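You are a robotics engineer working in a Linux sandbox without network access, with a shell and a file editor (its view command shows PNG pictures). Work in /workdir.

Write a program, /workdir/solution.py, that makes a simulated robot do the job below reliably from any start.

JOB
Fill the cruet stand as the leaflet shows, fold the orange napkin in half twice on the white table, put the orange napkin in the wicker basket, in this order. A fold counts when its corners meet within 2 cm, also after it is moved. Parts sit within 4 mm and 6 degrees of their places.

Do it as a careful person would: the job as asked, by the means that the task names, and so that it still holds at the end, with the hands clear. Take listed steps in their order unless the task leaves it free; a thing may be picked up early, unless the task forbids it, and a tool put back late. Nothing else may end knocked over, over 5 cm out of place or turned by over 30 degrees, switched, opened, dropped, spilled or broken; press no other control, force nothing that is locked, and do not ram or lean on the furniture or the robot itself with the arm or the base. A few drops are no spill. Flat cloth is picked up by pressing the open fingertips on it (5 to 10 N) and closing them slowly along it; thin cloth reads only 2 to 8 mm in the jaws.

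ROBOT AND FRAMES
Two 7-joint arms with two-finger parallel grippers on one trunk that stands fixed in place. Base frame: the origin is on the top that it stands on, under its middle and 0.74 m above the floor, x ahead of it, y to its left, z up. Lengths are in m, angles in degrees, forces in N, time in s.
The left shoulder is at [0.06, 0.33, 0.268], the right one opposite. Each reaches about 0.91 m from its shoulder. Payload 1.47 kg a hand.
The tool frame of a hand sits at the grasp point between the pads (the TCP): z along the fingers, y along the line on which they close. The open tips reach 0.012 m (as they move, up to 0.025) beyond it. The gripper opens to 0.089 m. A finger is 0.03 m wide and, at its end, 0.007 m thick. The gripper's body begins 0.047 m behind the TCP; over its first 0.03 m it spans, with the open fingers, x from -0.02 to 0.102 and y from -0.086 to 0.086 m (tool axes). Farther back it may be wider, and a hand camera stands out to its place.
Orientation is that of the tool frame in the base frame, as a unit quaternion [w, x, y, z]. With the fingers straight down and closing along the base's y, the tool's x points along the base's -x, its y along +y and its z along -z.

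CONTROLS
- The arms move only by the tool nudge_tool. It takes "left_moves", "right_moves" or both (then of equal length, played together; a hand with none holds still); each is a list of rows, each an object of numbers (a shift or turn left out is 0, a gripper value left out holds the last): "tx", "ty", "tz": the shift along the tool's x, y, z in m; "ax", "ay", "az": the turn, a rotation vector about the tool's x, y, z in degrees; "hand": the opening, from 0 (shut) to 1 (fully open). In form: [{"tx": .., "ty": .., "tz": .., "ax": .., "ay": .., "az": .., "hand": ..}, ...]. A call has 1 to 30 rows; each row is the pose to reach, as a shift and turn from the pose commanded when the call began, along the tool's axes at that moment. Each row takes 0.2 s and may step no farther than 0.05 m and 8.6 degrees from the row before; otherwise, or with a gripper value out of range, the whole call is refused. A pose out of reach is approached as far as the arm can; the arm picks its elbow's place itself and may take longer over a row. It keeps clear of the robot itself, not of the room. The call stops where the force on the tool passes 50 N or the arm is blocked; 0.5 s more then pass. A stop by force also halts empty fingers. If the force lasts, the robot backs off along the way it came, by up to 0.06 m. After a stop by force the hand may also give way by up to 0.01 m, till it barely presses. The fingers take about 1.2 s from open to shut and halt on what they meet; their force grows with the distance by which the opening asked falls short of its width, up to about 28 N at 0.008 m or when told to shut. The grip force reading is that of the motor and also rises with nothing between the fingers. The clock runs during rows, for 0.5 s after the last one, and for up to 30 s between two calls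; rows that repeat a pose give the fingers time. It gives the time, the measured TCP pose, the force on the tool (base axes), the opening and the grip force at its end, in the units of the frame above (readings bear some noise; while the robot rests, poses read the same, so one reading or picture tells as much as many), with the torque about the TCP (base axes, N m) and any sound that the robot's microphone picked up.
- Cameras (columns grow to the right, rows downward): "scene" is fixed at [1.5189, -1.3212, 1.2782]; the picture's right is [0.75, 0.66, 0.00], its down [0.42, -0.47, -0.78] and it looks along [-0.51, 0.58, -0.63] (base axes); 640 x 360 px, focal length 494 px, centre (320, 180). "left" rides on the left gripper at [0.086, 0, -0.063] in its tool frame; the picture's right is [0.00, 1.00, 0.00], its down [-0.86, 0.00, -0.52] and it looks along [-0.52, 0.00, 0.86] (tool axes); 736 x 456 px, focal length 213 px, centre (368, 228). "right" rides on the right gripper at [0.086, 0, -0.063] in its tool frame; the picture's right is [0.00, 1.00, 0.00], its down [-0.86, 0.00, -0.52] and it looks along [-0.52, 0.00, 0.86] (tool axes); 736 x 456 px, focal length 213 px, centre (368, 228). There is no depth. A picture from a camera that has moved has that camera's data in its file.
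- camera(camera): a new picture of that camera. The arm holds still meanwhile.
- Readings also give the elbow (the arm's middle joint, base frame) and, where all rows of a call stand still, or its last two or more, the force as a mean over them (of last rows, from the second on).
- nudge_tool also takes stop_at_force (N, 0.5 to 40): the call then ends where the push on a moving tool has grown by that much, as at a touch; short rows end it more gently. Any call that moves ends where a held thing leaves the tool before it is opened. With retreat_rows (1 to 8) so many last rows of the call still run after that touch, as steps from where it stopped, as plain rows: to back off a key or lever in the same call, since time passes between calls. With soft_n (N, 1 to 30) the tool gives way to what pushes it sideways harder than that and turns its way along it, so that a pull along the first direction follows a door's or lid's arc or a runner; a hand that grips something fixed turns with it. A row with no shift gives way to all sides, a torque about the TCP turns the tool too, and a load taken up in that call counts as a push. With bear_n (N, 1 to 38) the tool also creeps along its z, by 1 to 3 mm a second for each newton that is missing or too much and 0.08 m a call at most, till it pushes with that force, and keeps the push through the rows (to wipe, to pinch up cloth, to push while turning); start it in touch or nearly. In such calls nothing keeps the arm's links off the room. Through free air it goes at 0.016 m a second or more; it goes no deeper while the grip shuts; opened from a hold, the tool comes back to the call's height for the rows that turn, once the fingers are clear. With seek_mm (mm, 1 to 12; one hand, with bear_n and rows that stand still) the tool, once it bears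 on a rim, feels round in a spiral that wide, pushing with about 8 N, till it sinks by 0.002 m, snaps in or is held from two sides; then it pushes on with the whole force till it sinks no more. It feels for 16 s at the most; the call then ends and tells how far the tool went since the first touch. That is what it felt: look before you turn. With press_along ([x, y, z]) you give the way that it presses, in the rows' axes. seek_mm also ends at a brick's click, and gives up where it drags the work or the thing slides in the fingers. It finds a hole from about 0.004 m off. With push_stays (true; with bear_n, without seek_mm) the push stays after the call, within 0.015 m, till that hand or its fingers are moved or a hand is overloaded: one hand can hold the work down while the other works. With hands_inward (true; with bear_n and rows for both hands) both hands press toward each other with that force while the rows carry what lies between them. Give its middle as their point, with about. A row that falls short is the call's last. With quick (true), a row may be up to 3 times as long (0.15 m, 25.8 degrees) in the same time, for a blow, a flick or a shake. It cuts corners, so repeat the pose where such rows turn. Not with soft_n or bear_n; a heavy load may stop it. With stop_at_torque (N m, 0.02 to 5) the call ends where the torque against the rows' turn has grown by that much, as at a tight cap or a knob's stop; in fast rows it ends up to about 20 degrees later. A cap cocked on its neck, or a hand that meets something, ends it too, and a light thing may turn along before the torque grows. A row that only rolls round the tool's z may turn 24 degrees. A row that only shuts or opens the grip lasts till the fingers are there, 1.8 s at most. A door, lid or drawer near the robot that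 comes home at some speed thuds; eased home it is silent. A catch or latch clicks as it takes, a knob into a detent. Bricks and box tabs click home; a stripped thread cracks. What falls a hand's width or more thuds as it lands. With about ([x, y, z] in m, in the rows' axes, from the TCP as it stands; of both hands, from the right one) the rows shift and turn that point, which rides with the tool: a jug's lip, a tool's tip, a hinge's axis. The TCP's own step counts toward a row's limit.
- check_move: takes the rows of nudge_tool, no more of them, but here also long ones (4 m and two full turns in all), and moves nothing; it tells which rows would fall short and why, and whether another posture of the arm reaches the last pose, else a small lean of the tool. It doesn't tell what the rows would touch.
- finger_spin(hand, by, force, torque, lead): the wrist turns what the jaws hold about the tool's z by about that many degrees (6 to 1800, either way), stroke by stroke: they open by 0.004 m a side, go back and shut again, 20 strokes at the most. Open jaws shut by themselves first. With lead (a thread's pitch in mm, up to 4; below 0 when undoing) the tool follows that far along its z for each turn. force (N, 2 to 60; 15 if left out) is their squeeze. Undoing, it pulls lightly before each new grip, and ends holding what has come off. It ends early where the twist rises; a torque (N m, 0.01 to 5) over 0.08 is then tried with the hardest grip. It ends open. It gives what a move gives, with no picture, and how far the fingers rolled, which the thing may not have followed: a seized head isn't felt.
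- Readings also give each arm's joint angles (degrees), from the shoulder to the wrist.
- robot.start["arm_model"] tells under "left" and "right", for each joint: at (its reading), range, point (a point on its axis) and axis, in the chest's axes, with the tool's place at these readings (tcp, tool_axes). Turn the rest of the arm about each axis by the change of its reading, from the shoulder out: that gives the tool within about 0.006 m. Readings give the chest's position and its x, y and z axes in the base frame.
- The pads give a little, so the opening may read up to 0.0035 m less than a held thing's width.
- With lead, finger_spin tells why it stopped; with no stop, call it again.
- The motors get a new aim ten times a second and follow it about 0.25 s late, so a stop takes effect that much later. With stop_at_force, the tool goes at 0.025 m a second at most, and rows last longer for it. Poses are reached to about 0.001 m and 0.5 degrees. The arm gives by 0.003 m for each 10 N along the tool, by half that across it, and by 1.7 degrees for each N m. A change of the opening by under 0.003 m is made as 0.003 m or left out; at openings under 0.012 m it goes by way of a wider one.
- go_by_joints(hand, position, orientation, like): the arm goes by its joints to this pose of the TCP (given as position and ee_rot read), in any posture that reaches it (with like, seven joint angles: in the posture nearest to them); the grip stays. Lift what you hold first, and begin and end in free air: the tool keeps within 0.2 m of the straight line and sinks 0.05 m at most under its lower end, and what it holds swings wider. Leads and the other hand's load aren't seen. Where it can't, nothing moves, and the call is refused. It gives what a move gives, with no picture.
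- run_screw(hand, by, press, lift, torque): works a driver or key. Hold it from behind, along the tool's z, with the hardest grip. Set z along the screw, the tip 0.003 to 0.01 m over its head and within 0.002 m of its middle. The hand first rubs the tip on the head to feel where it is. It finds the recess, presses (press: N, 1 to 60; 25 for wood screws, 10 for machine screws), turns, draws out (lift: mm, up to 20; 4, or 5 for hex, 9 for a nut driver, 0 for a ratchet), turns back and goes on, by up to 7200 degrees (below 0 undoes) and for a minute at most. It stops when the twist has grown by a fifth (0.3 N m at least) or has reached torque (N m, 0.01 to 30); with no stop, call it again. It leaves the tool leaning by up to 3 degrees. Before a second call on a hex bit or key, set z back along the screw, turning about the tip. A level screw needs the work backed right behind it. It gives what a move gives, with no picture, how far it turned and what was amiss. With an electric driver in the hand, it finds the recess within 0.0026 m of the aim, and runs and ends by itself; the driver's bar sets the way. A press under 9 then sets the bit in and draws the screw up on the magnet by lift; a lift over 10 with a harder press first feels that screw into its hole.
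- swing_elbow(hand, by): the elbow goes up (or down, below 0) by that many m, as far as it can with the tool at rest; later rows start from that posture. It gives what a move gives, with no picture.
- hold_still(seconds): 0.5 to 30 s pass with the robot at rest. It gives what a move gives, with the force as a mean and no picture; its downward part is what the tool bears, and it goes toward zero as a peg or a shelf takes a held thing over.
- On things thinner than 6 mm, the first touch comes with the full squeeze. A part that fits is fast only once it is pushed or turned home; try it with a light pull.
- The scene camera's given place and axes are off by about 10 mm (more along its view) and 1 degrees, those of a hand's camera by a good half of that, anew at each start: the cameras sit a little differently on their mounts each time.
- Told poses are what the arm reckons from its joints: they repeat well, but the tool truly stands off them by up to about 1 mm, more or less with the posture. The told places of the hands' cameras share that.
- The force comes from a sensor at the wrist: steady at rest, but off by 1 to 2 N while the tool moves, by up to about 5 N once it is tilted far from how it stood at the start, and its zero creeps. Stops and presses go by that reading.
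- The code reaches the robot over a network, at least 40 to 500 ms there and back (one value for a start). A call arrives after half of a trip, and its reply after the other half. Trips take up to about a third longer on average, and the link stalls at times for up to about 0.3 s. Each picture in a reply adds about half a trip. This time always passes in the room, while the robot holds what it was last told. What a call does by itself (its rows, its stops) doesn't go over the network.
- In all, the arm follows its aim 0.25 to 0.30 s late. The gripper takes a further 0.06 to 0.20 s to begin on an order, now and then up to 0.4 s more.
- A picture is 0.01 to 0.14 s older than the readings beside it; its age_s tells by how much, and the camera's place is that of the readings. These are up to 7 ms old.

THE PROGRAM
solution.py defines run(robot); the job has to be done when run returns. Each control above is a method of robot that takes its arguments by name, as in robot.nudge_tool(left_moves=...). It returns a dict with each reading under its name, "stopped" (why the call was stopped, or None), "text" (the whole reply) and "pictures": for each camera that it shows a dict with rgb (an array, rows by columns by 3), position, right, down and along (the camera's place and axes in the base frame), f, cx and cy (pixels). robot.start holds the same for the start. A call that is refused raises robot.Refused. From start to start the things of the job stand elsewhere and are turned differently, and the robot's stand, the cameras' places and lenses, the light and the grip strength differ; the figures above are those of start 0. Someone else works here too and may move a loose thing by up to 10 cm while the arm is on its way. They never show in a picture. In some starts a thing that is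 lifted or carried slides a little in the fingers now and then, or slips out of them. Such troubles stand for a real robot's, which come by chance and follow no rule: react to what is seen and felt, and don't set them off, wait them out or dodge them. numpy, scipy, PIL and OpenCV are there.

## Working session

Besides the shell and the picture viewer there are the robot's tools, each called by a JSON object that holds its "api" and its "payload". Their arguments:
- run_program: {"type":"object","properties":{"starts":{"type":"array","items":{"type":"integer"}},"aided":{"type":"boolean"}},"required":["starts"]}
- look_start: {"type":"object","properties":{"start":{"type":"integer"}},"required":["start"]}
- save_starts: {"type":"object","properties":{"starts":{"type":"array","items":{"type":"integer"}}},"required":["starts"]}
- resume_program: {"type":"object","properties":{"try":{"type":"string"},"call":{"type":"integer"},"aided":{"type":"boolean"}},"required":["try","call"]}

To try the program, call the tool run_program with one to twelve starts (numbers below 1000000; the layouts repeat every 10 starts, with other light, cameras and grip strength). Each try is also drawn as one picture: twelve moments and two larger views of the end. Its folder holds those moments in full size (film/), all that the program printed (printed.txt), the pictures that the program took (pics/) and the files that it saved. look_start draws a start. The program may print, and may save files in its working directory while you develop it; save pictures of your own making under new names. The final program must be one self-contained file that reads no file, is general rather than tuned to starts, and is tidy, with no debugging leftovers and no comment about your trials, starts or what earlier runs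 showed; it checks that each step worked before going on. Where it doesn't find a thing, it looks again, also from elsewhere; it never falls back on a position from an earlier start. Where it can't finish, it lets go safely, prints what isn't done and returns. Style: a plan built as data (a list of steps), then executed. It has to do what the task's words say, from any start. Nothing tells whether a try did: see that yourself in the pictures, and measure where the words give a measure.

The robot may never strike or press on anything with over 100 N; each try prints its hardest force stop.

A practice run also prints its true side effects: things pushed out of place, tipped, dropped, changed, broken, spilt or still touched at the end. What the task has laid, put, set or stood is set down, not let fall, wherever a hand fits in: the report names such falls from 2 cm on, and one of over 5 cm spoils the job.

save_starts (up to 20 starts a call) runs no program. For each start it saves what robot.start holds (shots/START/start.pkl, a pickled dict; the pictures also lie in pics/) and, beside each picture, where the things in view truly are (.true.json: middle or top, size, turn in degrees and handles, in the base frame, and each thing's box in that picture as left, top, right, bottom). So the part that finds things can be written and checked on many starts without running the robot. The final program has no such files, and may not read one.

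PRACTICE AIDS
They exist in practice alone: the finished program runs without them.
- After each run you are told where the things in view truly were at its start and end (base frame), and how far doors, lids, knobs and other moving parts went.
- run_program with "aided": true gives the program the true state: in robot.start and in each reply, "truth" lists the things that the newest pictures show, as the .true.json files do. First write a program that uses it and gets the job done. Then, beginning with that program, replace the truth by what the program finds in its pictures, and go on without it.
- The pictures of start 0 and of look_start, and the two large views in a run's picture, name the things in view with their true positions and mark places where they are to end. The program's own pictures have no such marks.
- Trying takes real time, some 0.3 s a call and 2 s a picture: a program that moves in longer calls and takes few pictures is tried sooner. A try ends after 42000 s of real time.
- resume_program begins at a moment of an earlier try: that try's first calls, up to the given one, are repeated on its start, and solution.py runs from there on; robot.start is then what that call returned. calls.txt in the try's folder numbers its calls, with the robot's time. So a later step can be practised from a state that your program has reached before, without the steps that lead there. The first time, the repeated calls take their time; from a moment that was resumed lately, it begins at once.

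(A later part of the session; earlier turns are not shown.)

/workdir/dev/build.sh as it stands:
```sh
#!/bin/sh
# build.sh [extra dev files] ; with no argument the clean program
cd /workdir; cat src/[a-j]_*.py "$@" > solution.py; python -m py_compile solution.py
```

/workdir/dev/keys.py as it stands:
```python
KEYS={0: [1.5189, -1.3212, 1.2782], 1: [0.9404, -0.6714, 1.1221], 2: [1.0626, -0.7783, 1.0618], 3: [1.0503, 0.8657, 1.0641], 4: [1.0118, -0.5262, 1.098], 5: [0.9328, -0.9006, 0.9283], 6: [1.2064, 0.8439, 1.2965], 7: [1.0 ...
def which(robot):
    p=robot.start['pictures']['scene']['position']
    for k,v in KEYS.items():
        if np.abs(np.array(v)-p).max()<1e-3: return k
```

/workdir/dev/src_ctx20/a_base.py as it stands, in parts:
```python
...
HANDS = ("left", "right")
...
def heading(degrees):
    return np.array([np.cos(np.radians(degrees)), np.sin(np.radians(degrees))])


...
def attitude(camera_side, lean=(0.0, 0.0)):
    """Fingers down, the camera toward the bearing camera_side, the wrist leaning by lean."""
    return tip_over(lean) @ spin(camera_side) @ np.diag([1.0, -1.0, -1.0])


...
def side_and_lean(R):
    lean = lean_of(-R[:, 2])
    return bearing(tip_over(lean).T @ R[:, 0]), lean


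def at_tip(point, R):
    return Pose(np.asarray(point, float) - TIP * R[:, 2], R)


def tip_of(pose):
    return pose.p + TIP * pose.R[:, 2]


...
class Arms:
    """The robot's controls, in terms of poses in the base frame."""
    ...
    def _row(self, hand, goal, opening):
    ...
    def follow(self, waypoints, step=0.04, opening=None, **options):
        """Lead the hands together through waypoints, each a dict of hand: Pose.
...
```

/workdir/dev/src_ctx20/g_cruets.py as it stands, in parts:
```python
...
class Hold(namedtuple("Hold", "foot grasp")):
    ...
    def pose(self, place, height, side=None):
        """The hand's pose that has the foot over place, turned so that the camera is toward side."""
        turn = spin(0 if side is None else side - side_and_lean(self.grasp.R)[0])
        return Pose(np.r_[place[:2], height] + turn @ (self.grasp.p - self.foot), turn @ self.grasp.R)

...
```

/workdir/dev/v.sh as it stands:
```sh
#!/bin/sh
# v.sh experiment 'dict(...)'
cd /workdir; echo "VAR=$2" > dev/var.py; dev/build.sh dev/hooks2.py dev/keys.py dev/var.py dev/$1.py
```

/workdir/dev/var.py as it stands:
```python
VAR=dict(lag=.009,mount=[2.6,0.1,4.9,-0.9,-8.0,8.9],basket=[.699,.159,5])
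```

```bash
cd /workdir && echo "dict(mount=[-2.3,-5.3,-7.3,-0.1,3.0,-0.5],rmount=[-3.8,-4.4,-2.6,-12.7,-8.8,3.9],stand=[0.4845,0.0054,0],edge=.722,basket=[.699,.159,5]" > dev/b134; cat > dev/e57.py <<'E'

def run(robot):
    arms=Arms(robot); home={h:arms.pose(h) for h in HANDS}
    print({h:(arms.state[h+'_joint angles'],arms.state[h+'_elbow']) for h in HANDS})
    side=side_and_lean(home['right'].R)[0]; W=heading(side); U=heading(side-90)
    def goal(h,z,shift=(0,0),lean=0):
        s,l=side_and_lean(home[h].R)
        return at_tip(np.r_[tip_of(home[h])[:2]+shift,z],attitude(s,l+W*lean))
    V={'base':({},{}),'R-W6':({},dict(shift=-W*.006)),'R+U6':({},dict(shift=U*.006)),'L+W6':(dict(shift=W*.006),{}),
       'Rlean2':({},dict(lean=-2)),'Llean2':(dict(lean=2),{}),'both+x6':(dict(shift=(.006,0)),dict(shift=(.006,0))),'both-y6':(dict(shift=(0,-.006)),dict(shift=(0,-.006))),'base2':({},{})}
    for name,(l,r) in V.items():
        try:
            G=lambda z:{'left':goal('left',z,**l),'right':goal('right',z,**r)}
            arms.follow([G(.075)],step=.02)
            c=robot.check_move(**{h+'_moves':[arms._row(h,G(z)[h],None) for z in (.06,.045,.03,.012)] for h in HANDS})
            if name in('base','Rlean2'): print(c['text'][:400])
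            arms.follow([G(.012)],step=.006); print(name,'ok')
        except Trouble as e: print(name,str(e)[:70],[round(float(tip_of(arms.pose(h))[2]),3) for h in HANDS])
E
dev/v.sh e57 "dict()"
```

```text
(no output)
```

{"api": "resume_program", "payload": {"try": "101_start134", "call": 186, "aided": true}}

```text
start 134: the program ran to its end; ended at 347 s after 27 calls; force stops 0; side effects: none; picture: runs/102_start134/film.png
truly, at the start (base frame, m): cruet stand middle [0.485, 0.005, 0.082], turned 90.0 degrees; table oil bottle middle [0.636, -0.18, 0.068], turned 98.0 degrees; green sauce bottle middle [0.725, -0.168, 0.068], turned 98.0 degrees; table vinegar bottle middle [0.547, -0.192, 0.068], turned 98.0 degrees; table salt shaker middle [0.611, -0.259, 0.037], turned 98.0 degrees; table pepper shaker middle [0.75, -0.241, 0.037], turned 98.0 degrees; table paprika shaker middle [0.542, -0.268, 0.037], turned 98.0 degrees; toothpick holder middle [0.68, -0.25, 0.037], turned 98.0 degrees; orange napkin middle [0.647, 0.527, 0.0], its own corners [[0.813, 0.34, 0.001], [0.83, 0.683, 0.001], [0.489, 0.707, 0.001], [0.472, 0.364, 0.001]], 100% lying open; white table top [0.39, 0.125, 0.0], turned 90.0 degrees; wicker basket inside top [0.699, 0.159, 0.004], turned 95.0 degrees; cruet leaflet middle [0.252, -0.215, 0.133], turned 87.0 degrees
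truly, at the end (base frame, m): cruet stand middle [0.486, 0.005, 0.082], turned 90.0 degrees; table oil bottle middle [0.462, -0.066, 0.078], turned 83.0 degrees; green sauce bottle middle [0.461, 0.006, 0.078], turned 83.0 degrees; table vinegar bottle middle [0.461, 0.078, 0.078], turned 82.0 degrees; table salt shaker middle [0.528, -0.079, 0.047], turned 90.0 degrees; table pepper shaker middle [0.529, -0.022, 0.047], turned 90.0 degrees; table paprika shaker middle [0.527, 0.034, 0.047], turned 90.0 degrees; toothpick holder middle [0.528, 0.09, 0.047], turned 90.0 degrees; orange napkin middle [0.396, 0.375, 0.0], its own corners [[0.505, 0.15, 0.001], [0.614, 0.476, 0.001], [0.296, 0.591, 0.001], [0.184, 0.268, 0.001]], 100% lying open; white table top [0.39, 0.125, 0.0], turned 90.0 degrees; wicker basket inside top [0.699, 0.159, 0.004], turned 95.0 degrees; salad spinner basket middle [0.2, 0.905, 0.169], turned to -0.0 degrees (shut 0.0, open 360.0); salad spinner middle [0.191, 0.905, 0.187], turned 90.0 degrees; salad spinner lid middle [0.205, 0.905, 0.255], turned to -0.0 degrees (shut 0.0, open 105.0)
truly, parts that move: burger press plunger slides from 0 (shut) to 85 (open) mm: -0 at the start, -0 to -0 on the way, -0 at the end; take-away box inner wall turns from 90 (shut) to 0 (open) degrees: 0 at the start, 0 to 0 on the way, 0 at the end; salad spinner basket turns from 0 (shut) to 360 (open) degrees: -0 at the start, -0 to -0 on the way, -0 at the end; salad spinner lid turns from 0 (shut) to 105 (open) degrees: -0 at the start, -0 to -0 on the way, -0 at the end
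{'left': ([-31.3, -18.1, -9.9, 162.1, -3.8, 35.0, 33.1], [0.02, 0.3161, 0.5631]), 'right': ([71.1, 50.4, 9.0, 66.4, -8.8, 64.0, 9.9], [0.1359, -0.082, 0.4151])}
every row is in reach
base stopped in row 11 (left hand): the arm was blocked (arm near the other [0.02, 0.02]
R-W6 ok
R+U6 ok
L+W6 ok
every row is in reach
Rlean2 ok
Llean2 ok
both+x6 ok
both-y6 ok
base2 ok
```

```bash
cd /workdir; ls; ls src; wc -l src/*; cat dev/build.sh; cat dev/v.sh; cat dev/b134
```

```text
__pycache__
dev
pics
runs
shots
solution.py
src
start0
view
a_base.py
b_view.py
c_find.py
d_cruetfind.py
e_clothfind.py
f_eyes.py
g_cruets.py
h_fingers.py
i_napkin.py
j_plan.py
  299 src/a_base.py
  123 src/b_view.py
  175 src/c_find.py
  146 src/d_cruetfind.py
  101 src/e_clothfind.py
  118 src/f_eyes.py
  388 src/g_cruets.py
  187 src/h_fingers.py
  302 src/i_napkin.py
   45 src/j_plan.py
 1884 total
#!/bin/sh
# build.sh [extra dev files] ; with no argument the clean program
cd /workdir; cat src/[a-j]_*.py "$@" > solution.py; python -m py_compile solution.py
#!/bin/sh
# v.sh experiment 'dict(...)'
cd /workdir; echo "VAR=$2" > dev/var.py; dev/build.sh dev/hooks2.py dev/keys.py dev/var.py dev/$1.py
dict(mount=[-2.3,-5.3,-7.3,-0.1,3.0,-0.5],rmount=[-3.8,-4.4,-2.6,-12.7,-8.8,3.9],stand=[0.4845,0.0054,0],edge=.722,basket=[.699,.159,5]
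```

```bash
cd /workdir; dev/build.sh; cmp solution.py dev/sol_101.py && echo same; grep -n "arms_gap\|near the other\|def _bench\|def fold_once\|def take" solution.py
```

```text
same
1569:def arms_gap(left_grip, right_grip):
1636:    def take(self, pinch, cloth, hems, inward, side):
1659:    def _bench(self):
1675:                     beyond - 0.033, arms_gap(left_grip, right_grip) - 0.128, 0.805 - stretch]
1686:    def fold_once(self):
```

```bash
cd /workdir; cat src/h_fingers.py src/i_napkin.py src/j_plan.py
```

```text
# ------------------------------------------------------------------ handling cloth

# A pinch sets one finger on the cloth (depth in from the hem) and the other on the table (outside it).
# The hand is rolled till the load on the two, from -1 (all on the inner) to 1 (all on the outer), lies
# within balance. The outer finger then sweeps the hem up against the inner one, pressing with bear;
# follow is the share of the fingers' growing reach that the hand makes up for by rising.
# With all layers in the jaws, the opening lies within reads.
Pinch = namedtuple("Pinch", "depth outside thickness bear balance follow reads")
SINGLE_HEM = Pinch(0.045, 0.006, 0.001, 6, (-0.35, 0.35), 1.0, (0.0012, 0.006))
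DOUBLE_HEM = Pinch(0.044, 0.008, 0.0014, 6, (-0.4, 0.4), 1.0, (0.0036, 0.008))
CLOSED_CORNER = Pinch(0.043, 0.012, 0.0015, 8, (-0.6, -0.1), 0.7, (0.0015, 0.03))
TOP_LAYER = Pinch(0.065, -0.004, 0.002, 4, (-0.4, 0.4), 1.0, None)

# The hems come down to height, short of where they are to lie, and are brushed over by stroke.
Lay = namedtuple("Lay", "height short stroke")
FIRST_LAY, SECOND_LAY = Lay(0.0065, 0.036, 0.036), Lay(0.0075, 0.046, 0.025)


class Fingers:
    """Slides, pinches and lays cloth."""

    def __init__(self, arms):
        self.arms = arms
        self.table = dict.fromkeys(HANDS, 0.0)   # the height at which each hand last felt the table

    def slide(self, hand, places):
        """Press on the cloth and lead it through places, each its middle's x, y and the hand's side."""
        def over(place, height):
            return reaching(hand, np.r_[place[:2], height], place[2], pitch_only=True)

        arms = self.arms
        arms.glide({hand: reaching(hand, np.r_[places[0][:2], 0.16], places[0][2])}, 0.07)
        arms.move(hand, over(places[0], 0.06), over(places[0], 0.025))
        arms.move(hand, over(places[0], 0.0), step=0.008)
        arms.settle(hand, bear_n=5)
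        for here, there in zip(places, places[1:]):
            height = lowest(arms.pose(hand))
            count = max(1, int(abs(there[2] - here[2]) / 4))
            arms.move(hand, *[over(here + (there - here) * k / count, height) for k in range(1, count + 1)],
                      step=0.02, bear_n=5)
        arms.rise(hand, 0.12)

    def poise(self, pinch, hems, inward, side):
        """Bring the hands over their places at the hems; returns their poses as a function of height."""
        opening = pinch.depth + pinch.outside
        middles = {hand: hem + inward * (pinch.depth - opening / 2) for hand, hem in hems.items()}
        roll = -inward * np.degrees(np.arctan(pinch.thickness / (opening + FINGER_END)))

        def at(height):
            return {hand: reaching(hand, np.r_[middle, height], side, roll, True) for hand, middle in middles.items()}

        if max(np.linalg.norm(self.arms.pose(hand).p[:2] - middles[hand]) for hand in hems) > 0.04 or \
                max(abs(wrap(side_and_lean(self.arms.pose(hand).R)[0] - side)) for hand in hems) > 20:
            self.arms.glide({hand: reaching(hand, np.r_[middle, TRAVEL_HEIGHT], side)
                             for hand, middle in middles.items()}, opening)
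        self.arms.follow([at(0.06)], step=0.03, opening=opening)
        return at

    def pinch(self, pinch, at, inward):
        """Take up the hems; returns whether each hand holds as much cloth as it should."""
        arms, opening, hands = self.arms, pinch.depth + pinch.outside, list(at(0.03))
        arms.follow([at(0.032)], step=0.03)
        if any(abs(arms.opening(hand) - opening) > 0.002 for hand in hands):
            arms.grip(hands, opening)
        arms.follow([at(0.008 + pinch.thickness + finger_reach(opening) - TIP)], step=0.008)
        self._level(pinch, hands, inward)
        for hand in hands:
            self.table[hand] = lowest(arms.pose(hand)) + TIP - finger_reach(opening) - 0.0006
        arms.call("nudge_tool", **{hand + "_moves": self._sweep(pinch, hand, inward) for hand in hands},
                  bear_n=pinch.bear)
        ease = [{"tz": -rise, "hand": 0.0} for rise in (0.002, 0.004, 0.005, 0.005, 0.006, 0.006)]
        arms.call("nudge_tool", **{hand + "_moves": ease for hand in hands})
        return all(pinch.reads[0] <= arms.opening(hand) <= pinch.reads[1] for hand in hands)

    def _level(self, pinch, hands, inward):
        arms, opening = self.arms, pinch.depth + pinch.outside
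        unloaded = {hand: arms.wrench(hand) for hand in hands}
        rolls = dict.fromkeys(hands, 0.0)
        for attempt in range(10):
            moves = {hand + "_moves": [{"ax": rolls[hand]}] * (4 if attempt else 6) for hand in hands}
            arms.call("nudge_tool", **moves, bear_n=pinch.bear, push_stays=True)
            for hand in hands:
                R = arms.pose(hand).R
                force, torque = arms.wrench(hand) - unloaded[hand]
                torque -= np.cross(R[:, 2] * finger_reach(opening), force)
                sense = np.sign(R[:2, 1] @ inward)
                balance = sense * (torque @ R[:, 0]) / max(force[2], 2) / (opening / 2 + 0.003)
                good = balance <= pinch.balance[1] and (balance >= pinch.balance[0] or attempt >= 5)
                error = np.clip(balance - np.mean(pinch.balance), -1, 1)
                rolls[hand] = 0.0 if good else float(sense * error * 0.035 / (opening + FINGER_END))
            if not any(rolls.values()):
                return

    def _sweep(self, pinch, hand, inward):
        """Rows that shut the hand while its inner fingertip stays put and the outer one stays on the table."""
        R, start = self.arms.pose(hand).R, self.arms.opening(hand)
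        sense = np.sign(R[:2, 1] @ inward)
        drop = max(0.0, np.tan(np.radians(-inward @ side_and_lean(R)[1]))) * (
            pinch.depth + pinch.outside + FINGER_END)

        def fingertip(opening):
            return np.array([0, sense * opening / 2, pinch.follow * finger_reach(opening)])

        def slope(opening):
            return np.degrees(np.arctan(drop / (opening + FINGER_END)))

        rows = []
        for opening in np.linspace(start, 0, int(start / 0.005) + 1)[1:]:
            roll = -sense * (slope(max(opening, 0.02)) - slope(start))
            x, y, z = fingertip(start) - Rotation.from_euler("x", roll, degrees=True).apply(fingertip(opening))
            rows.append({"tx": x, "ty": y, "tz": z, "ax": roll,
                         "hand": max(opening, 0.014) / FULL_OPENING if opening else 0.0})
        return rows + rows[-1:] * 3

    def spread(self, hands, forward, opening, **options):
        """Open the hands so that the rear finger stays put and the other one pushes the hem forward."""
        moves = {}
        for hand in hands:
            R, rows = self.arms.pose(hand).R, []
            for width in np.linspace(0.004, opening, round(opening / 0.006) + 1)[1:]:
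                x, y, z = R.T @ np.r_[forward * width / 2, 0 if options else abs(R[2, 1]) * width / 2]
                rows.append({"tx": x, "ty": y, "tz": z + TIP - finger_reach(width),
                             "hand": max(width, 0.014) / FULL_OPENING})
            moves[hand + "_moves"] = rows + rows[-1:] * 2
        self.arms.call("nudge_tool", **moves, **options)

    def stroke(self, hands, way):
        """Brush the standing hems over along way, then lift off."""
        poses = {hand: self.arms.pose(hand) for hand in hands}
        self.arms.release([{hand: shifted(pose, np.r_[way * share, z]) for hand, pose in poses.items()}
                           for share, z in ((0, 0.005), (0.55, 0.005), (1, 0), (1, 0.03))], step=0.008)

    def give_back(self, hems, inward, side):
        """Let go of hems that were badly caught, and leave them flat."""
        self.spread(hems, -inward, 0.03)
        self.arms.release([{hand: shifted(self.arms.pose(hand), UP * 0.03) for hand in hems}], step=0.01)
        self.smooth_out(hems, inward, side)

    def smooth_out(self, hems, inward, side):
        """One finger pins the cloth while the other wipes it flat toward the hem."""
        arms = self.arms

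        def at(height):
            return {hand: reaching(hand, np.r_[hem + inward * 0.06, height], side, 1.5 * inward, True)
                    for hand, hem in hems.items()}

        arms.release([at(0.04)], step=0.02)
        arms.grip(hems, 0.004)
        arms.release([at(0.004)], step=0.01)
        arms.call("nudge_tool", **{hand + "_moves": [{}] * 5 for hand in hems}, bear_n=4)
        self.spread(hems, -inward, 0.08, bear_n=4)
        arms.release([{hand: shifted(arms.pose(hand), UP * 0.03) for hand in hems}], step=0.01)

    def draw_top_layer(self, hand, hem, side, by):
        """One finger pins the lower layers at their left hem while the other draws the top layer toward it."""
        arms, pinch, inward = self.arms, TOP_LAYER, heading(side - 90)
        at = self.poise(pinch, {hand: hem}, inward, side)
        arms.grip([hand], pinch.depth + pinch.outside)
        if not arms.follow([at(0.016 + finger_reach(arms.opening(hand)) - TIP)], step=0.012, stop_at_force=5):
            self._level(pinch, [hand], inward)
            start, sense = arms.opening(hand), np.sign(arms.pose(hand).R[:2, 1] @ inward)
            rows = [{"ty": sense * (opening - start) / 2, "tz": finger_reach(start) - finger_reach(opening),
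                     "hand": opening / FULL_OPENING} for opening in np.linspace(start, start - by, 6)[1:]]
            arms.call("nudge_tool", **{hand + "_moves": rows + rows[-1:] * 3}, bear_n=pinch.bear)
        arms.release([{hand: shifted(arms.pose(hand), UP * 0.03)}], step=0.008)
        arms.rise(hand, 0.1)

    def lay_over(self, lay, ends, forward, side):
        """Lift the pinched hems and lay them over, so that they come to lie at ends."""
        arms = self.arms
        starts = {hand: tip_of(arms.pose(hand))[:2] for hand in ends}

        def at(places, ahead, z):
            return {hand: reaching(hand, np.r_[place + forward * ahead, z + self.table[hand]], side)
                    for hand, place in places.items()}

        arms.follow([at(starts, 0, 0.04)], step=0.008)
        arms.follow([at(starts, 0.015, 0.08), at(starts, 0.06, 0.14)], step=0.02)
        arms.follow([at(ends, -back, back - 0.033) for back in (0.16, 0.12, 0.085)], step=0.02)
        last = {hand: shifted(pose, np.r_[-forward * (lay.short + 0.02), 0])
                for hand, pose in at(ends, 0.02, lay.height).items()}
        arms.follow([at(ends, -0.06, 0.03), last], step=0.01)
        self.spread(ends, forward, 0.03)
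        self.stroke(ends, forward * lay.stroke)
        arms.release([at(ends, -0.08, 0.17)], step=0.03)


# ------------------------------------------------------------------ the napkin

INSET = 0.065                # how far from its corners the napkin is taken for the first fold
BEYOND = (0.001, 0.008)      # how far past the far hem the left and the right hand aim
STAGGER = 0.01               # how far to the right they aim, so that the layers end flush on that side
CORNERS_MEET = 0.02
LAG_LEFT_ALONE = 0.012       # how far the top layer may end short of the others before it is drawn out
DRAW_SLANT = 15              # it is drawn a little backward, since it also slips forward
END_INSETS = (0.09, 0.09, 0.11, 0.09, 0.11)   # where the napkin's end is tried, in turn, for the second fold

# The way of the napkin's corner into the basket, in the basket's frame: x, y, height, the hand's side and its lean.
# The corner is lifted no more than it must be to pass the rim, since the layers of hanging cloth shift.
WAY_IN = ((0.008, 0.17, 0.062, -5, 8), (0.015, 0.14, 0.072, -5, 10), (0.022, 0.105, 0.072, -17, 10),
          (0.03, 0.07, 0.06, -29, 10), (0.009, 0.029, 0.056, -37, 10), (-0.012, -0.012, 0.056, -45, 10),
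          (-0.045, -0.045, 0.05, -45, 5), (-0.061, -0.061, 0.018, -45, 0))


def rectangle(half, place):
    """Points round the edge of a rectangle."""
    along, edge = np.linspace(-1, 1, 13), np.ones(13)
    points = np.vstack([np.c_[along, edge], np.c_[along, -edge], np.c_[edge, along], np.c_[-edge, along]])
    return points * half @ spin(place[2])[:2, :2].T + place[:2]


def room_for(half, place, obstacles):
    """How far a rectangle at place keeps from the points obstacles."""
    return box_distance((obstacles - place[:2]) @ spin(place[2])[:2, :2], half).min()


def arms_gap(left_grip, right_grip):
    """How far the right wrist keeps from the left forearm, with both hands upright over the table."""
    elbow, wrist = elbow_and_wrist("left", np.r_[left_grip, 0.33])
    return np.linalg.norm(np.cross(np.r_[right_grip, 0.33] - SHOULDER["left"] - wrist, unit(elbow - wrist)))


class Napkin:
    """Folds the napkin and puts it away; the left hand does all but the first fold alone."""

    hand = "left"

    def __init__(self, arms, eyes):
        self.arms, self.eyes, self.fingers = arms, eyes, Fingers(arms)
        self.middle, self.facing, self.cloth = None, 0.0, None

    def see(self, height=0.22):
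        """Look down on the napkin, going higher and toward what is hidden of it; returns it as a Cloth."""
        eyes, aside = self.eyes, 0.0
        for attempt in range(6):
            if self.middle is None:
                self.middle, aside = eyes.search(self.hand, spot_napkin, "napkin"), 0.0
            view = eyes.look_down(self.hand, self.middle + aside, min(0.33, height + 0.03 * attempt))
            rim, true_edge = napkin_rim(view, self.middle, eyes.basket)
            if rim is None:
                self.middle = None
                continue
            cloth = Cloth(rim, self.facing)
            self.middle, self.facing = cloth.middle, cloth.turn
            if true_edge.all():
                eyes.table_edge = eyes.table_edge or find_table_edge(view, cloth)
                return cloth
            aside = aside + 0.03 * unit(rim[~true_edge].mean(0) - cloth.middle)
        raise Trouble("the napkin does not show as a whole")

    def see_basket(self, filled=False):
        eyes = self.eyes
        for _ in range(3):
            if eyes.basket is not None:
                spot = eyes.basket[:2] + [-0.05, 0.08]
                eyes.basket = find_basket(eyes.look_down(self.hand, spot, 0.24), filled)
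                if eyes.basket is not None:
                    return eyes.basket
            eyes.basket = eyes.search(self.hand, lambda view: find_basket(view, filled), "basket")
        raise Trouble("the basket does not show clearly")

    def obstacles(self):
        eyes = self.eyes
        return np.vstack([rectangle(BASKET_HALF, eyes.basket), rectangle(BOARD_HALF, eyes.stand),
                          SHOULDER["left"][:2] + 0.07 * np.array([heading(a) for a in range(0, 360, 15)]),
                          np.c_[np.linspace(0, 0.9, 60), np.full(60, eyes.table_edge + 0.005)]])

    def bring(self, cloth, goal, height=0.22):
        """Slide the napkin to goal (its middle's x, y and its turn); returns it as it then lies."""
        obstacles = self.obstacles()
        if room_for(cloth.size / 2, goal, obstacles) < -0.02:
            raise Trouble("there is no room for the napkin")
        for attempt in range(5):
            start = np.r_[cloth.middle, cloth.turn]
            if np.linalg.norm((goal - start)[:2]) < 0.01 + 0.002 * attempt and abs(goal - start)[2] < 3 + 2 * attempt:
                return cloth
            via = detour(start, goal, lambda place: room_for(cloth.size / 2, place, obstacles), 0.03)
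            offset = [0, 0, -10 - (start[2] + goal[2]) / 2]
            self.fingers.slide(self.hand, [start + offset, via + offset, goal + offset])
            self.middle, self.facing = goal[:2], goal[2]
            cloth = self.see(height)
        raise Trouble("the napkin does not slide to where it is needed")

    def take(self, pinch, cloth, hems, inward, side):
        """Pinch up the hems, if the napkin still lies as cloth; returns whether they are held."""
        fingers = self.fingers
        fingers.poise(pinch, hems, inward, side)
        hems = {hand: self._hem_close_up(hand, cloth, hem, inward) for hand, hem in hems.items()}
        if any(hem is None for hem in hems.values()):
            return False
        at = fingers.poise(pinch, hems, inward, side)
        if fingers.pinch(pinch, at, inward):
            return True
        fingers.give_back(hems, inward, side)
        return False

    def _hem_close_up(self, hand, cloth, hem, inward):
        """Where the hem is, as seen from just above it; None if the napkin has been moved."""
        rim, true_edge = napkin_rim(self.eyes.look(hand), cloth.middle, self.eyes.basket)
        near = [] if rim is None else rim[true_edge & (np.linalg.norm(rim - hem, axis=1) < 0.1)]
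        if len(near) < 30 or np.percentile(KDTree(cloth.rim).query(near)[0], 70) > 0.012:
            return None
        depth, aside = ((near - hem) @ spin(bearing(inward))[:2, :2]).T
        depth = depth[np.abs(aside) < 0.02]
        return hem + inward * np.percentile(depth, 10) if len(depth) > 10 else None

    def _bench(self):
        """The place for the first fold: clear of things, and within easy reach of both hands."""
        eyes, left, right = self.eyes, SHOULDER["left"][:2], SHOULDER["right"][:2]
        half = np.full(2, NAPKIN_HALF)
        basket, stand = rectangle(BASKET_HALF, eyes.basket), rectangle(BOARD_HALF, eyes.stand)

        def cost(place):
            h = NAPKIN_HALF
            left_grip, right_grip, right_end, *outermost = place[:2] + np.array([
                (0.019 - h, h - INSET), (0.019 - h, INSET - h), (h + 0.02, INSET - h),
                (0.019 - h, h - INSET + 0.11), (h, h - INSET + 0.11), (-h, h + 0.01)]) @ spin(place[2])[:2, :2].T
            room = room_for(half, place, basket)
            beyond = np.linalg.norm(np.vstack([basket, stand]) - right_end, axis=1).min()
            stretch = np.linalg.norm(right_end - right)
            spare = [room - 0.024, room_for(half, place, stand) - 0.03, room_for(half, place, left[None]) - 0.11,
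                     eyes.table_edge - 0.025 - max(y for _, y in outermost), np.linalg.norm(right_grip - left) - 0.16,
                     beyond - 0.033, arms_gap(left_grip, right_grip) - 0.128, 0.805 - stretch]
            return (np.square(np.minimum(spare, 0) / 0.008).sum() + 2 * max(0, 0.035 - room)
                    + 6 * max(0, 0.044 - beyond)
                    + 10 * max(0, 0.255 - np.linalg.norm(left_grip - left))
                    + 2 * max(0, right_grip[1] - left[1])
                    + max(stretch, 0.62) + 5 * max(0, stretch - 0.76)
                    + 1.5 * max(np.linalg.norm(right_grip - right), 0.69) + 0.0003 * abs(place[2]))

        bounds = (0.35, 0.5), (eyes.table_edge - 0.4, eyes.table_edge - 0.2), (-35, 0)
        return differential_evolution(cost, bounds, strategy="rand1bin", tol=5e-4, seed=0, polish=False).x

    def fold_once(self):
        """Lay the near hem over onto the far one, with both hands."""
        arms, eyes = self.arms, self.eyes
        eyes.park("right")
        self.see_basket()
        for _ in range(4):
            cloth = self.see(0.28)
            if eyes.table_edge is None:
                eyes.table_edge = eyes.search(self.hand, lambda view: find_table_edge(view, cloth), "table's edge")
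            cloth = self.bring(cloth, self._bench(), 0.26)
            near_right, near_left, far_right, far_left = (cloth.corner(a, b) for a in (-1, 1) for b in (-1, 1))
            side = bearing(near_left - near_right + far_left - far_right)
            forward, across = heading(side - 90), heading(side)
            hems = {"left": near_left - INSET * across, "right": near_right + INSET * across}
            far = {"left": far_left + (far_right - far_left) * INSET / (2 * NAPKIN_HALF) + BEYOND[0] * forward,
                   "right": far_right + (far_left - far_right) * INSET / (2 * NAPKIN_HALF) + BEYOND[1] * forward}
            if arms.pose("right").p[1] < -0.25:
                arms.glide({"right": reaching("right", [0.5, -0.2, 0.31], 90)})
            if self.take(SINGLE_HEM, cloth, hems, forward, side):
                break
            self._clear_right_hand()
        else:
            raise Trouble("the napkin's hem could not be picked up")
        grips = {hand: tip_of(arms.pose(hand))[:2] for hand in HANDS}
        ends = {hand: grips[hand] + forward * ((far[hand] - grips[hand]) @ forward) - STAGGER * across
                for hand in HANDS}
        self.fingers.lay_over(FIRST_LAY, ends, forward, side)
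        self._clear_right_hand()
        self.middle = self.middle + forward * NAPKIN_HALF / 2
        cloth = self.see()
        if cloth.notch(1, 1) > 0.01:
            self._wipe_left(cloth, cloth.corner(1, 1) - cloth.axes @ [0.03, 0.035])
            cloth = self.see()
        self._check_size(cloth, (NAPKIN_HALF, 2 * NAPKIN_HALF))

    def _wipe_left(self, cloth, over):
        """Wipe the top of the napkin toward its left end, to take out a pleat that keeps its corners apart."""
        inward = heading(cloth.turn - 90)
        self.arms.glide({self.hand: reaching(self.hand, np.r_[over + inward * 0.06, 0.1], cloth.turn)})
        self.fingers.smooth_out({self.hand: over}, inward, cloth.turn)

    def _clear_right_hand(self):
        self.arms.rise("right", 0.24)
        self.eyes.park("right")

    def _check_size(self, cloth, size):
        self.cloth = cloth
        if np.abs(cloth.size - size - 0.008).max() > 0.025:
            raise Trouble("the folded napkin measures %.0f by %.0f cm" % tuple(100 * cloth.size))

    def fold_again(self):
        """Lay the right end over onto the left one."""
        cloth, hand = self.cloth, self.hand
        place = np.array([0.44, max(self.eyes.table_edge - 0.325, self.eyes.stand[1] + 0.345), 0.0])
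        for inset in END_INSETS:
            cloth = self.bring(cloth, place)
            start, end = cloth.corner(1, -1), cloth.corner(1, 1)
            forward = unit(end - start)
            side = bearing(forward) - 90
            hem = start + inset * unit(cloth.corner(-1, -1) - start)
            if self.take(DOUBLE_HEM, cloth, {hand: hem}, forward, side):
                break
            cloth = self.see()
        else:
            raise Trouble("the napkin's end could not be picked up")
        end = end + heading(side) * ((hem - start) @ heading(side))
        self.fingers.lay_over(SECOND_LAY, {hand: end}, forward, side)
        self.middle = self.middle + forward * NAPKIN_HALF / 2
        self._check_size(self._even_end(), (NAPKIN_HALF, NAPKIN_HALF))

    def _even_end(self):
        """Check that the ends meet, after a wipe if need be; returns the napkin."""
        cloth, longest = self.see(0.17), NAPKIN_HALF + 0.015
        if cloth.size[1] > longest:
            self._wipe_left(cloth, cloth.middle + cloth.axes[:, 1] * (cloth.size[1] / 2 - 0.025))
            cloth = self.see(0.17)
        if cloth.size[1] > longest:
            raise Trouble("the napkin's corners do not meet")
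        return cloth

    def put_in_basket(self):
        """Take the napkin by the corner where its creases meet, and draw it in over the rim."""
        for _ in range(5):
            if not self._take_corner():
                continue
            self._draw_in()
            basket = self.see_basket(filled=True)
            rim, _ = napkin_rim(self.eyes.look_down(self.hand, basket[:2], 0.2), basket[:2])
            if rim is not None:
                outside = box_distance((rim - basket[:2]) @ spin(basket[2])[:2, :2], BASKET_HALF)
                if outside.max() < 0.005:
                    return
                if outside.min() < -0.03:
                    raise Trouble("the napkin hangs over the basket's rim")
            self.middle = None
        raise Trouble("the napkin does not lie in the basket")

    def _take_corner(self):
        basket = self.see_basket()
        cloth = self.see(0.17)
        self._check_size(cloth, (NAPKIN_HALF, NAPKIN_HALF))
        cloth = self.bring(cloth, np.r_[basket[:2] + 0.292 * heading(basket[2] + 90), basket[2] + 40], 0.17)
        forward = heading(cloth.turn - 135)
        corner = cloth.corner(-1, -1)
        corner = corner + forward * ((cloth.rim - corner) @ forward).max()
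        return (np.linalg.norm((self.see_basket() - basket)[:2]) < 0.008
                and self.take(CLOSED_CORNER, cloth, {self.hand: corner}, -forward, cloth.turn - 45))

    def _draw_in(self):
        """Lead the corner along WAY_IN and let go; if the basket starts to slide, go on higher."""
        arms, eyes, hand = self.arms, self.eyes, self.hand

        def at(x, y, height, side, lean):
            turn = eyes.basket[2]
            return reaching(hand, placed(np.array([x, y, height]), eyes.basket), turn + side, -lean * heading(turn))

        before, more = find_basket(eyes.look("scene"), close_to=eyes.basket), 0.0
        arms.move(hand, reaching(hand, np.r_[tip_of(arms.pose(hand))[:2], 0.05], self.facing - 45), step=0.008)
        for x, y, height, side, lean in WAY_IN[:-1]:
            arms.move(hand, at(x, y, height + more, side, lean), step=0.012)
            now = find_basket(eyes.look("scene"), close_to=before) if y > 0 and before is not None else None
            if now is not None and np.linalg.norm((now - before)[:2]) > 0.012:
                eyes.basket, before, more = eyes.basket + now - before, now, 0.035
                arms.move(hand, shifted(arms.pose(hand), UP * more), step=0.012)
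            else:
                more = max(0.0, more - 0.015)
        arms.move(hand, at(*WAY_IN[-1]), step=0.01)
        self.fingers.spread([hand], heading(eyes.basket[2] + WAY_IN[-1][3] - 90), 0.03)

    def square_up(self):
        """Check that the corners still meet, and draw the top layer back out if it has slipped."""
        for attempt in range(3):
            view, cloth = self._see_in_basket()
            basket = self.eyes.basket
            lag, corner = top_layer_lag(view, cloth), cloth.corner(1, 1)
            side = bearing(corner - cloth.corner(-1, 1))
            hem = corner - 0.04 * heading(side)
            room = -box_distance((hem - basket[:2])[None] @ spin(basket[2])[:2, :2], BASKET_HALF)[0]
            if lag < LAG_LEFT_ALONE or room < 0.03 or attempt == 2:
                break
            self.fingers.draw_top_layer(self.hand, hem, side + DRAW_SLANT, min(lag + 0.002, 0.018))
        if lag > CORNERS_MEET:
            raise Trouble("the napkin's top layer has slipped")

    def _see_in_basket(self):
        """A view down into the basket, and the napkin in it."""
        for height in (0.2, 0.23, 0.26):
            basket = self.eyes.basket
            view = self.eyes.look_down(self.hand, basket[:2], height)
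            rim, true_edge = napkin_rim(view, basket[:2])
            if rim is not None and true_edge.all():
                return view, Cloth(rim, basket[2])
            self.see_basket(filled=True)
        raise Trouble("the napkin does not show in the basket")


# ------------------------------------------------------------------ the plan

Step = namedtuple("Step", "what action arguments", defaults=[()])


def make_plan(arms):
    eyes = Eyes(arms)
    cruets, napkin = Cruets(arms, eyes), Napkin(arms, eyes)
    return [Step("find the cruet stand", eyes.calibrate),
            Step("find the cruets", cruets.survey),
            *[Step(f"put the {cruet.name} in its ring", cruets.put_in_stand, (cruet,)) for cruet in LEAFLET],
            Step("fold the napkin in half", napkin.fold_once),
            Step("fold the napkin in half again", napkin.fold_again),
            Step("put the napkin in the basket", napkin.put_in_basket),
            Step("leave the napkin's corners together", napkin.square_up)]


def let_go(arms):
    """Set down whatever the hands still hold, and lift them clear."""
    for hand in HANDS:
        try:
            if arms.state[hand + "_finger_force"] > 3:
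                now = arms.pose(hand)
                arms.move(hand, shifted(now, -UP * max(0.0, tip_of(now)[2] - 0.01)), step=0.01, stop_at_force=3)
                arms.grip([hand], arms.opening(hand) + 0.02)
            arms.rise(hand, TRAVEL_HEIGHT)
        except Trouble as trouble:
            print(f"The {hand} hand could not be taken clear: {trouble}")


def run(robot):
    arms = Arms(robot)
    plan = make_plan(arms)
    for number, step in enumerate(plan):
        try:
            step.action(*step.arguments)
        except Trouble as trouble:
            print(f"Could not {step.what}: {trouble}")
            print("Not done: " + "; ".join(later.what for later in plan[number:]))
            break
    else:
        print("The stand is filled, and the napkin lies folded in the basket.")
    let_go(arms)
```

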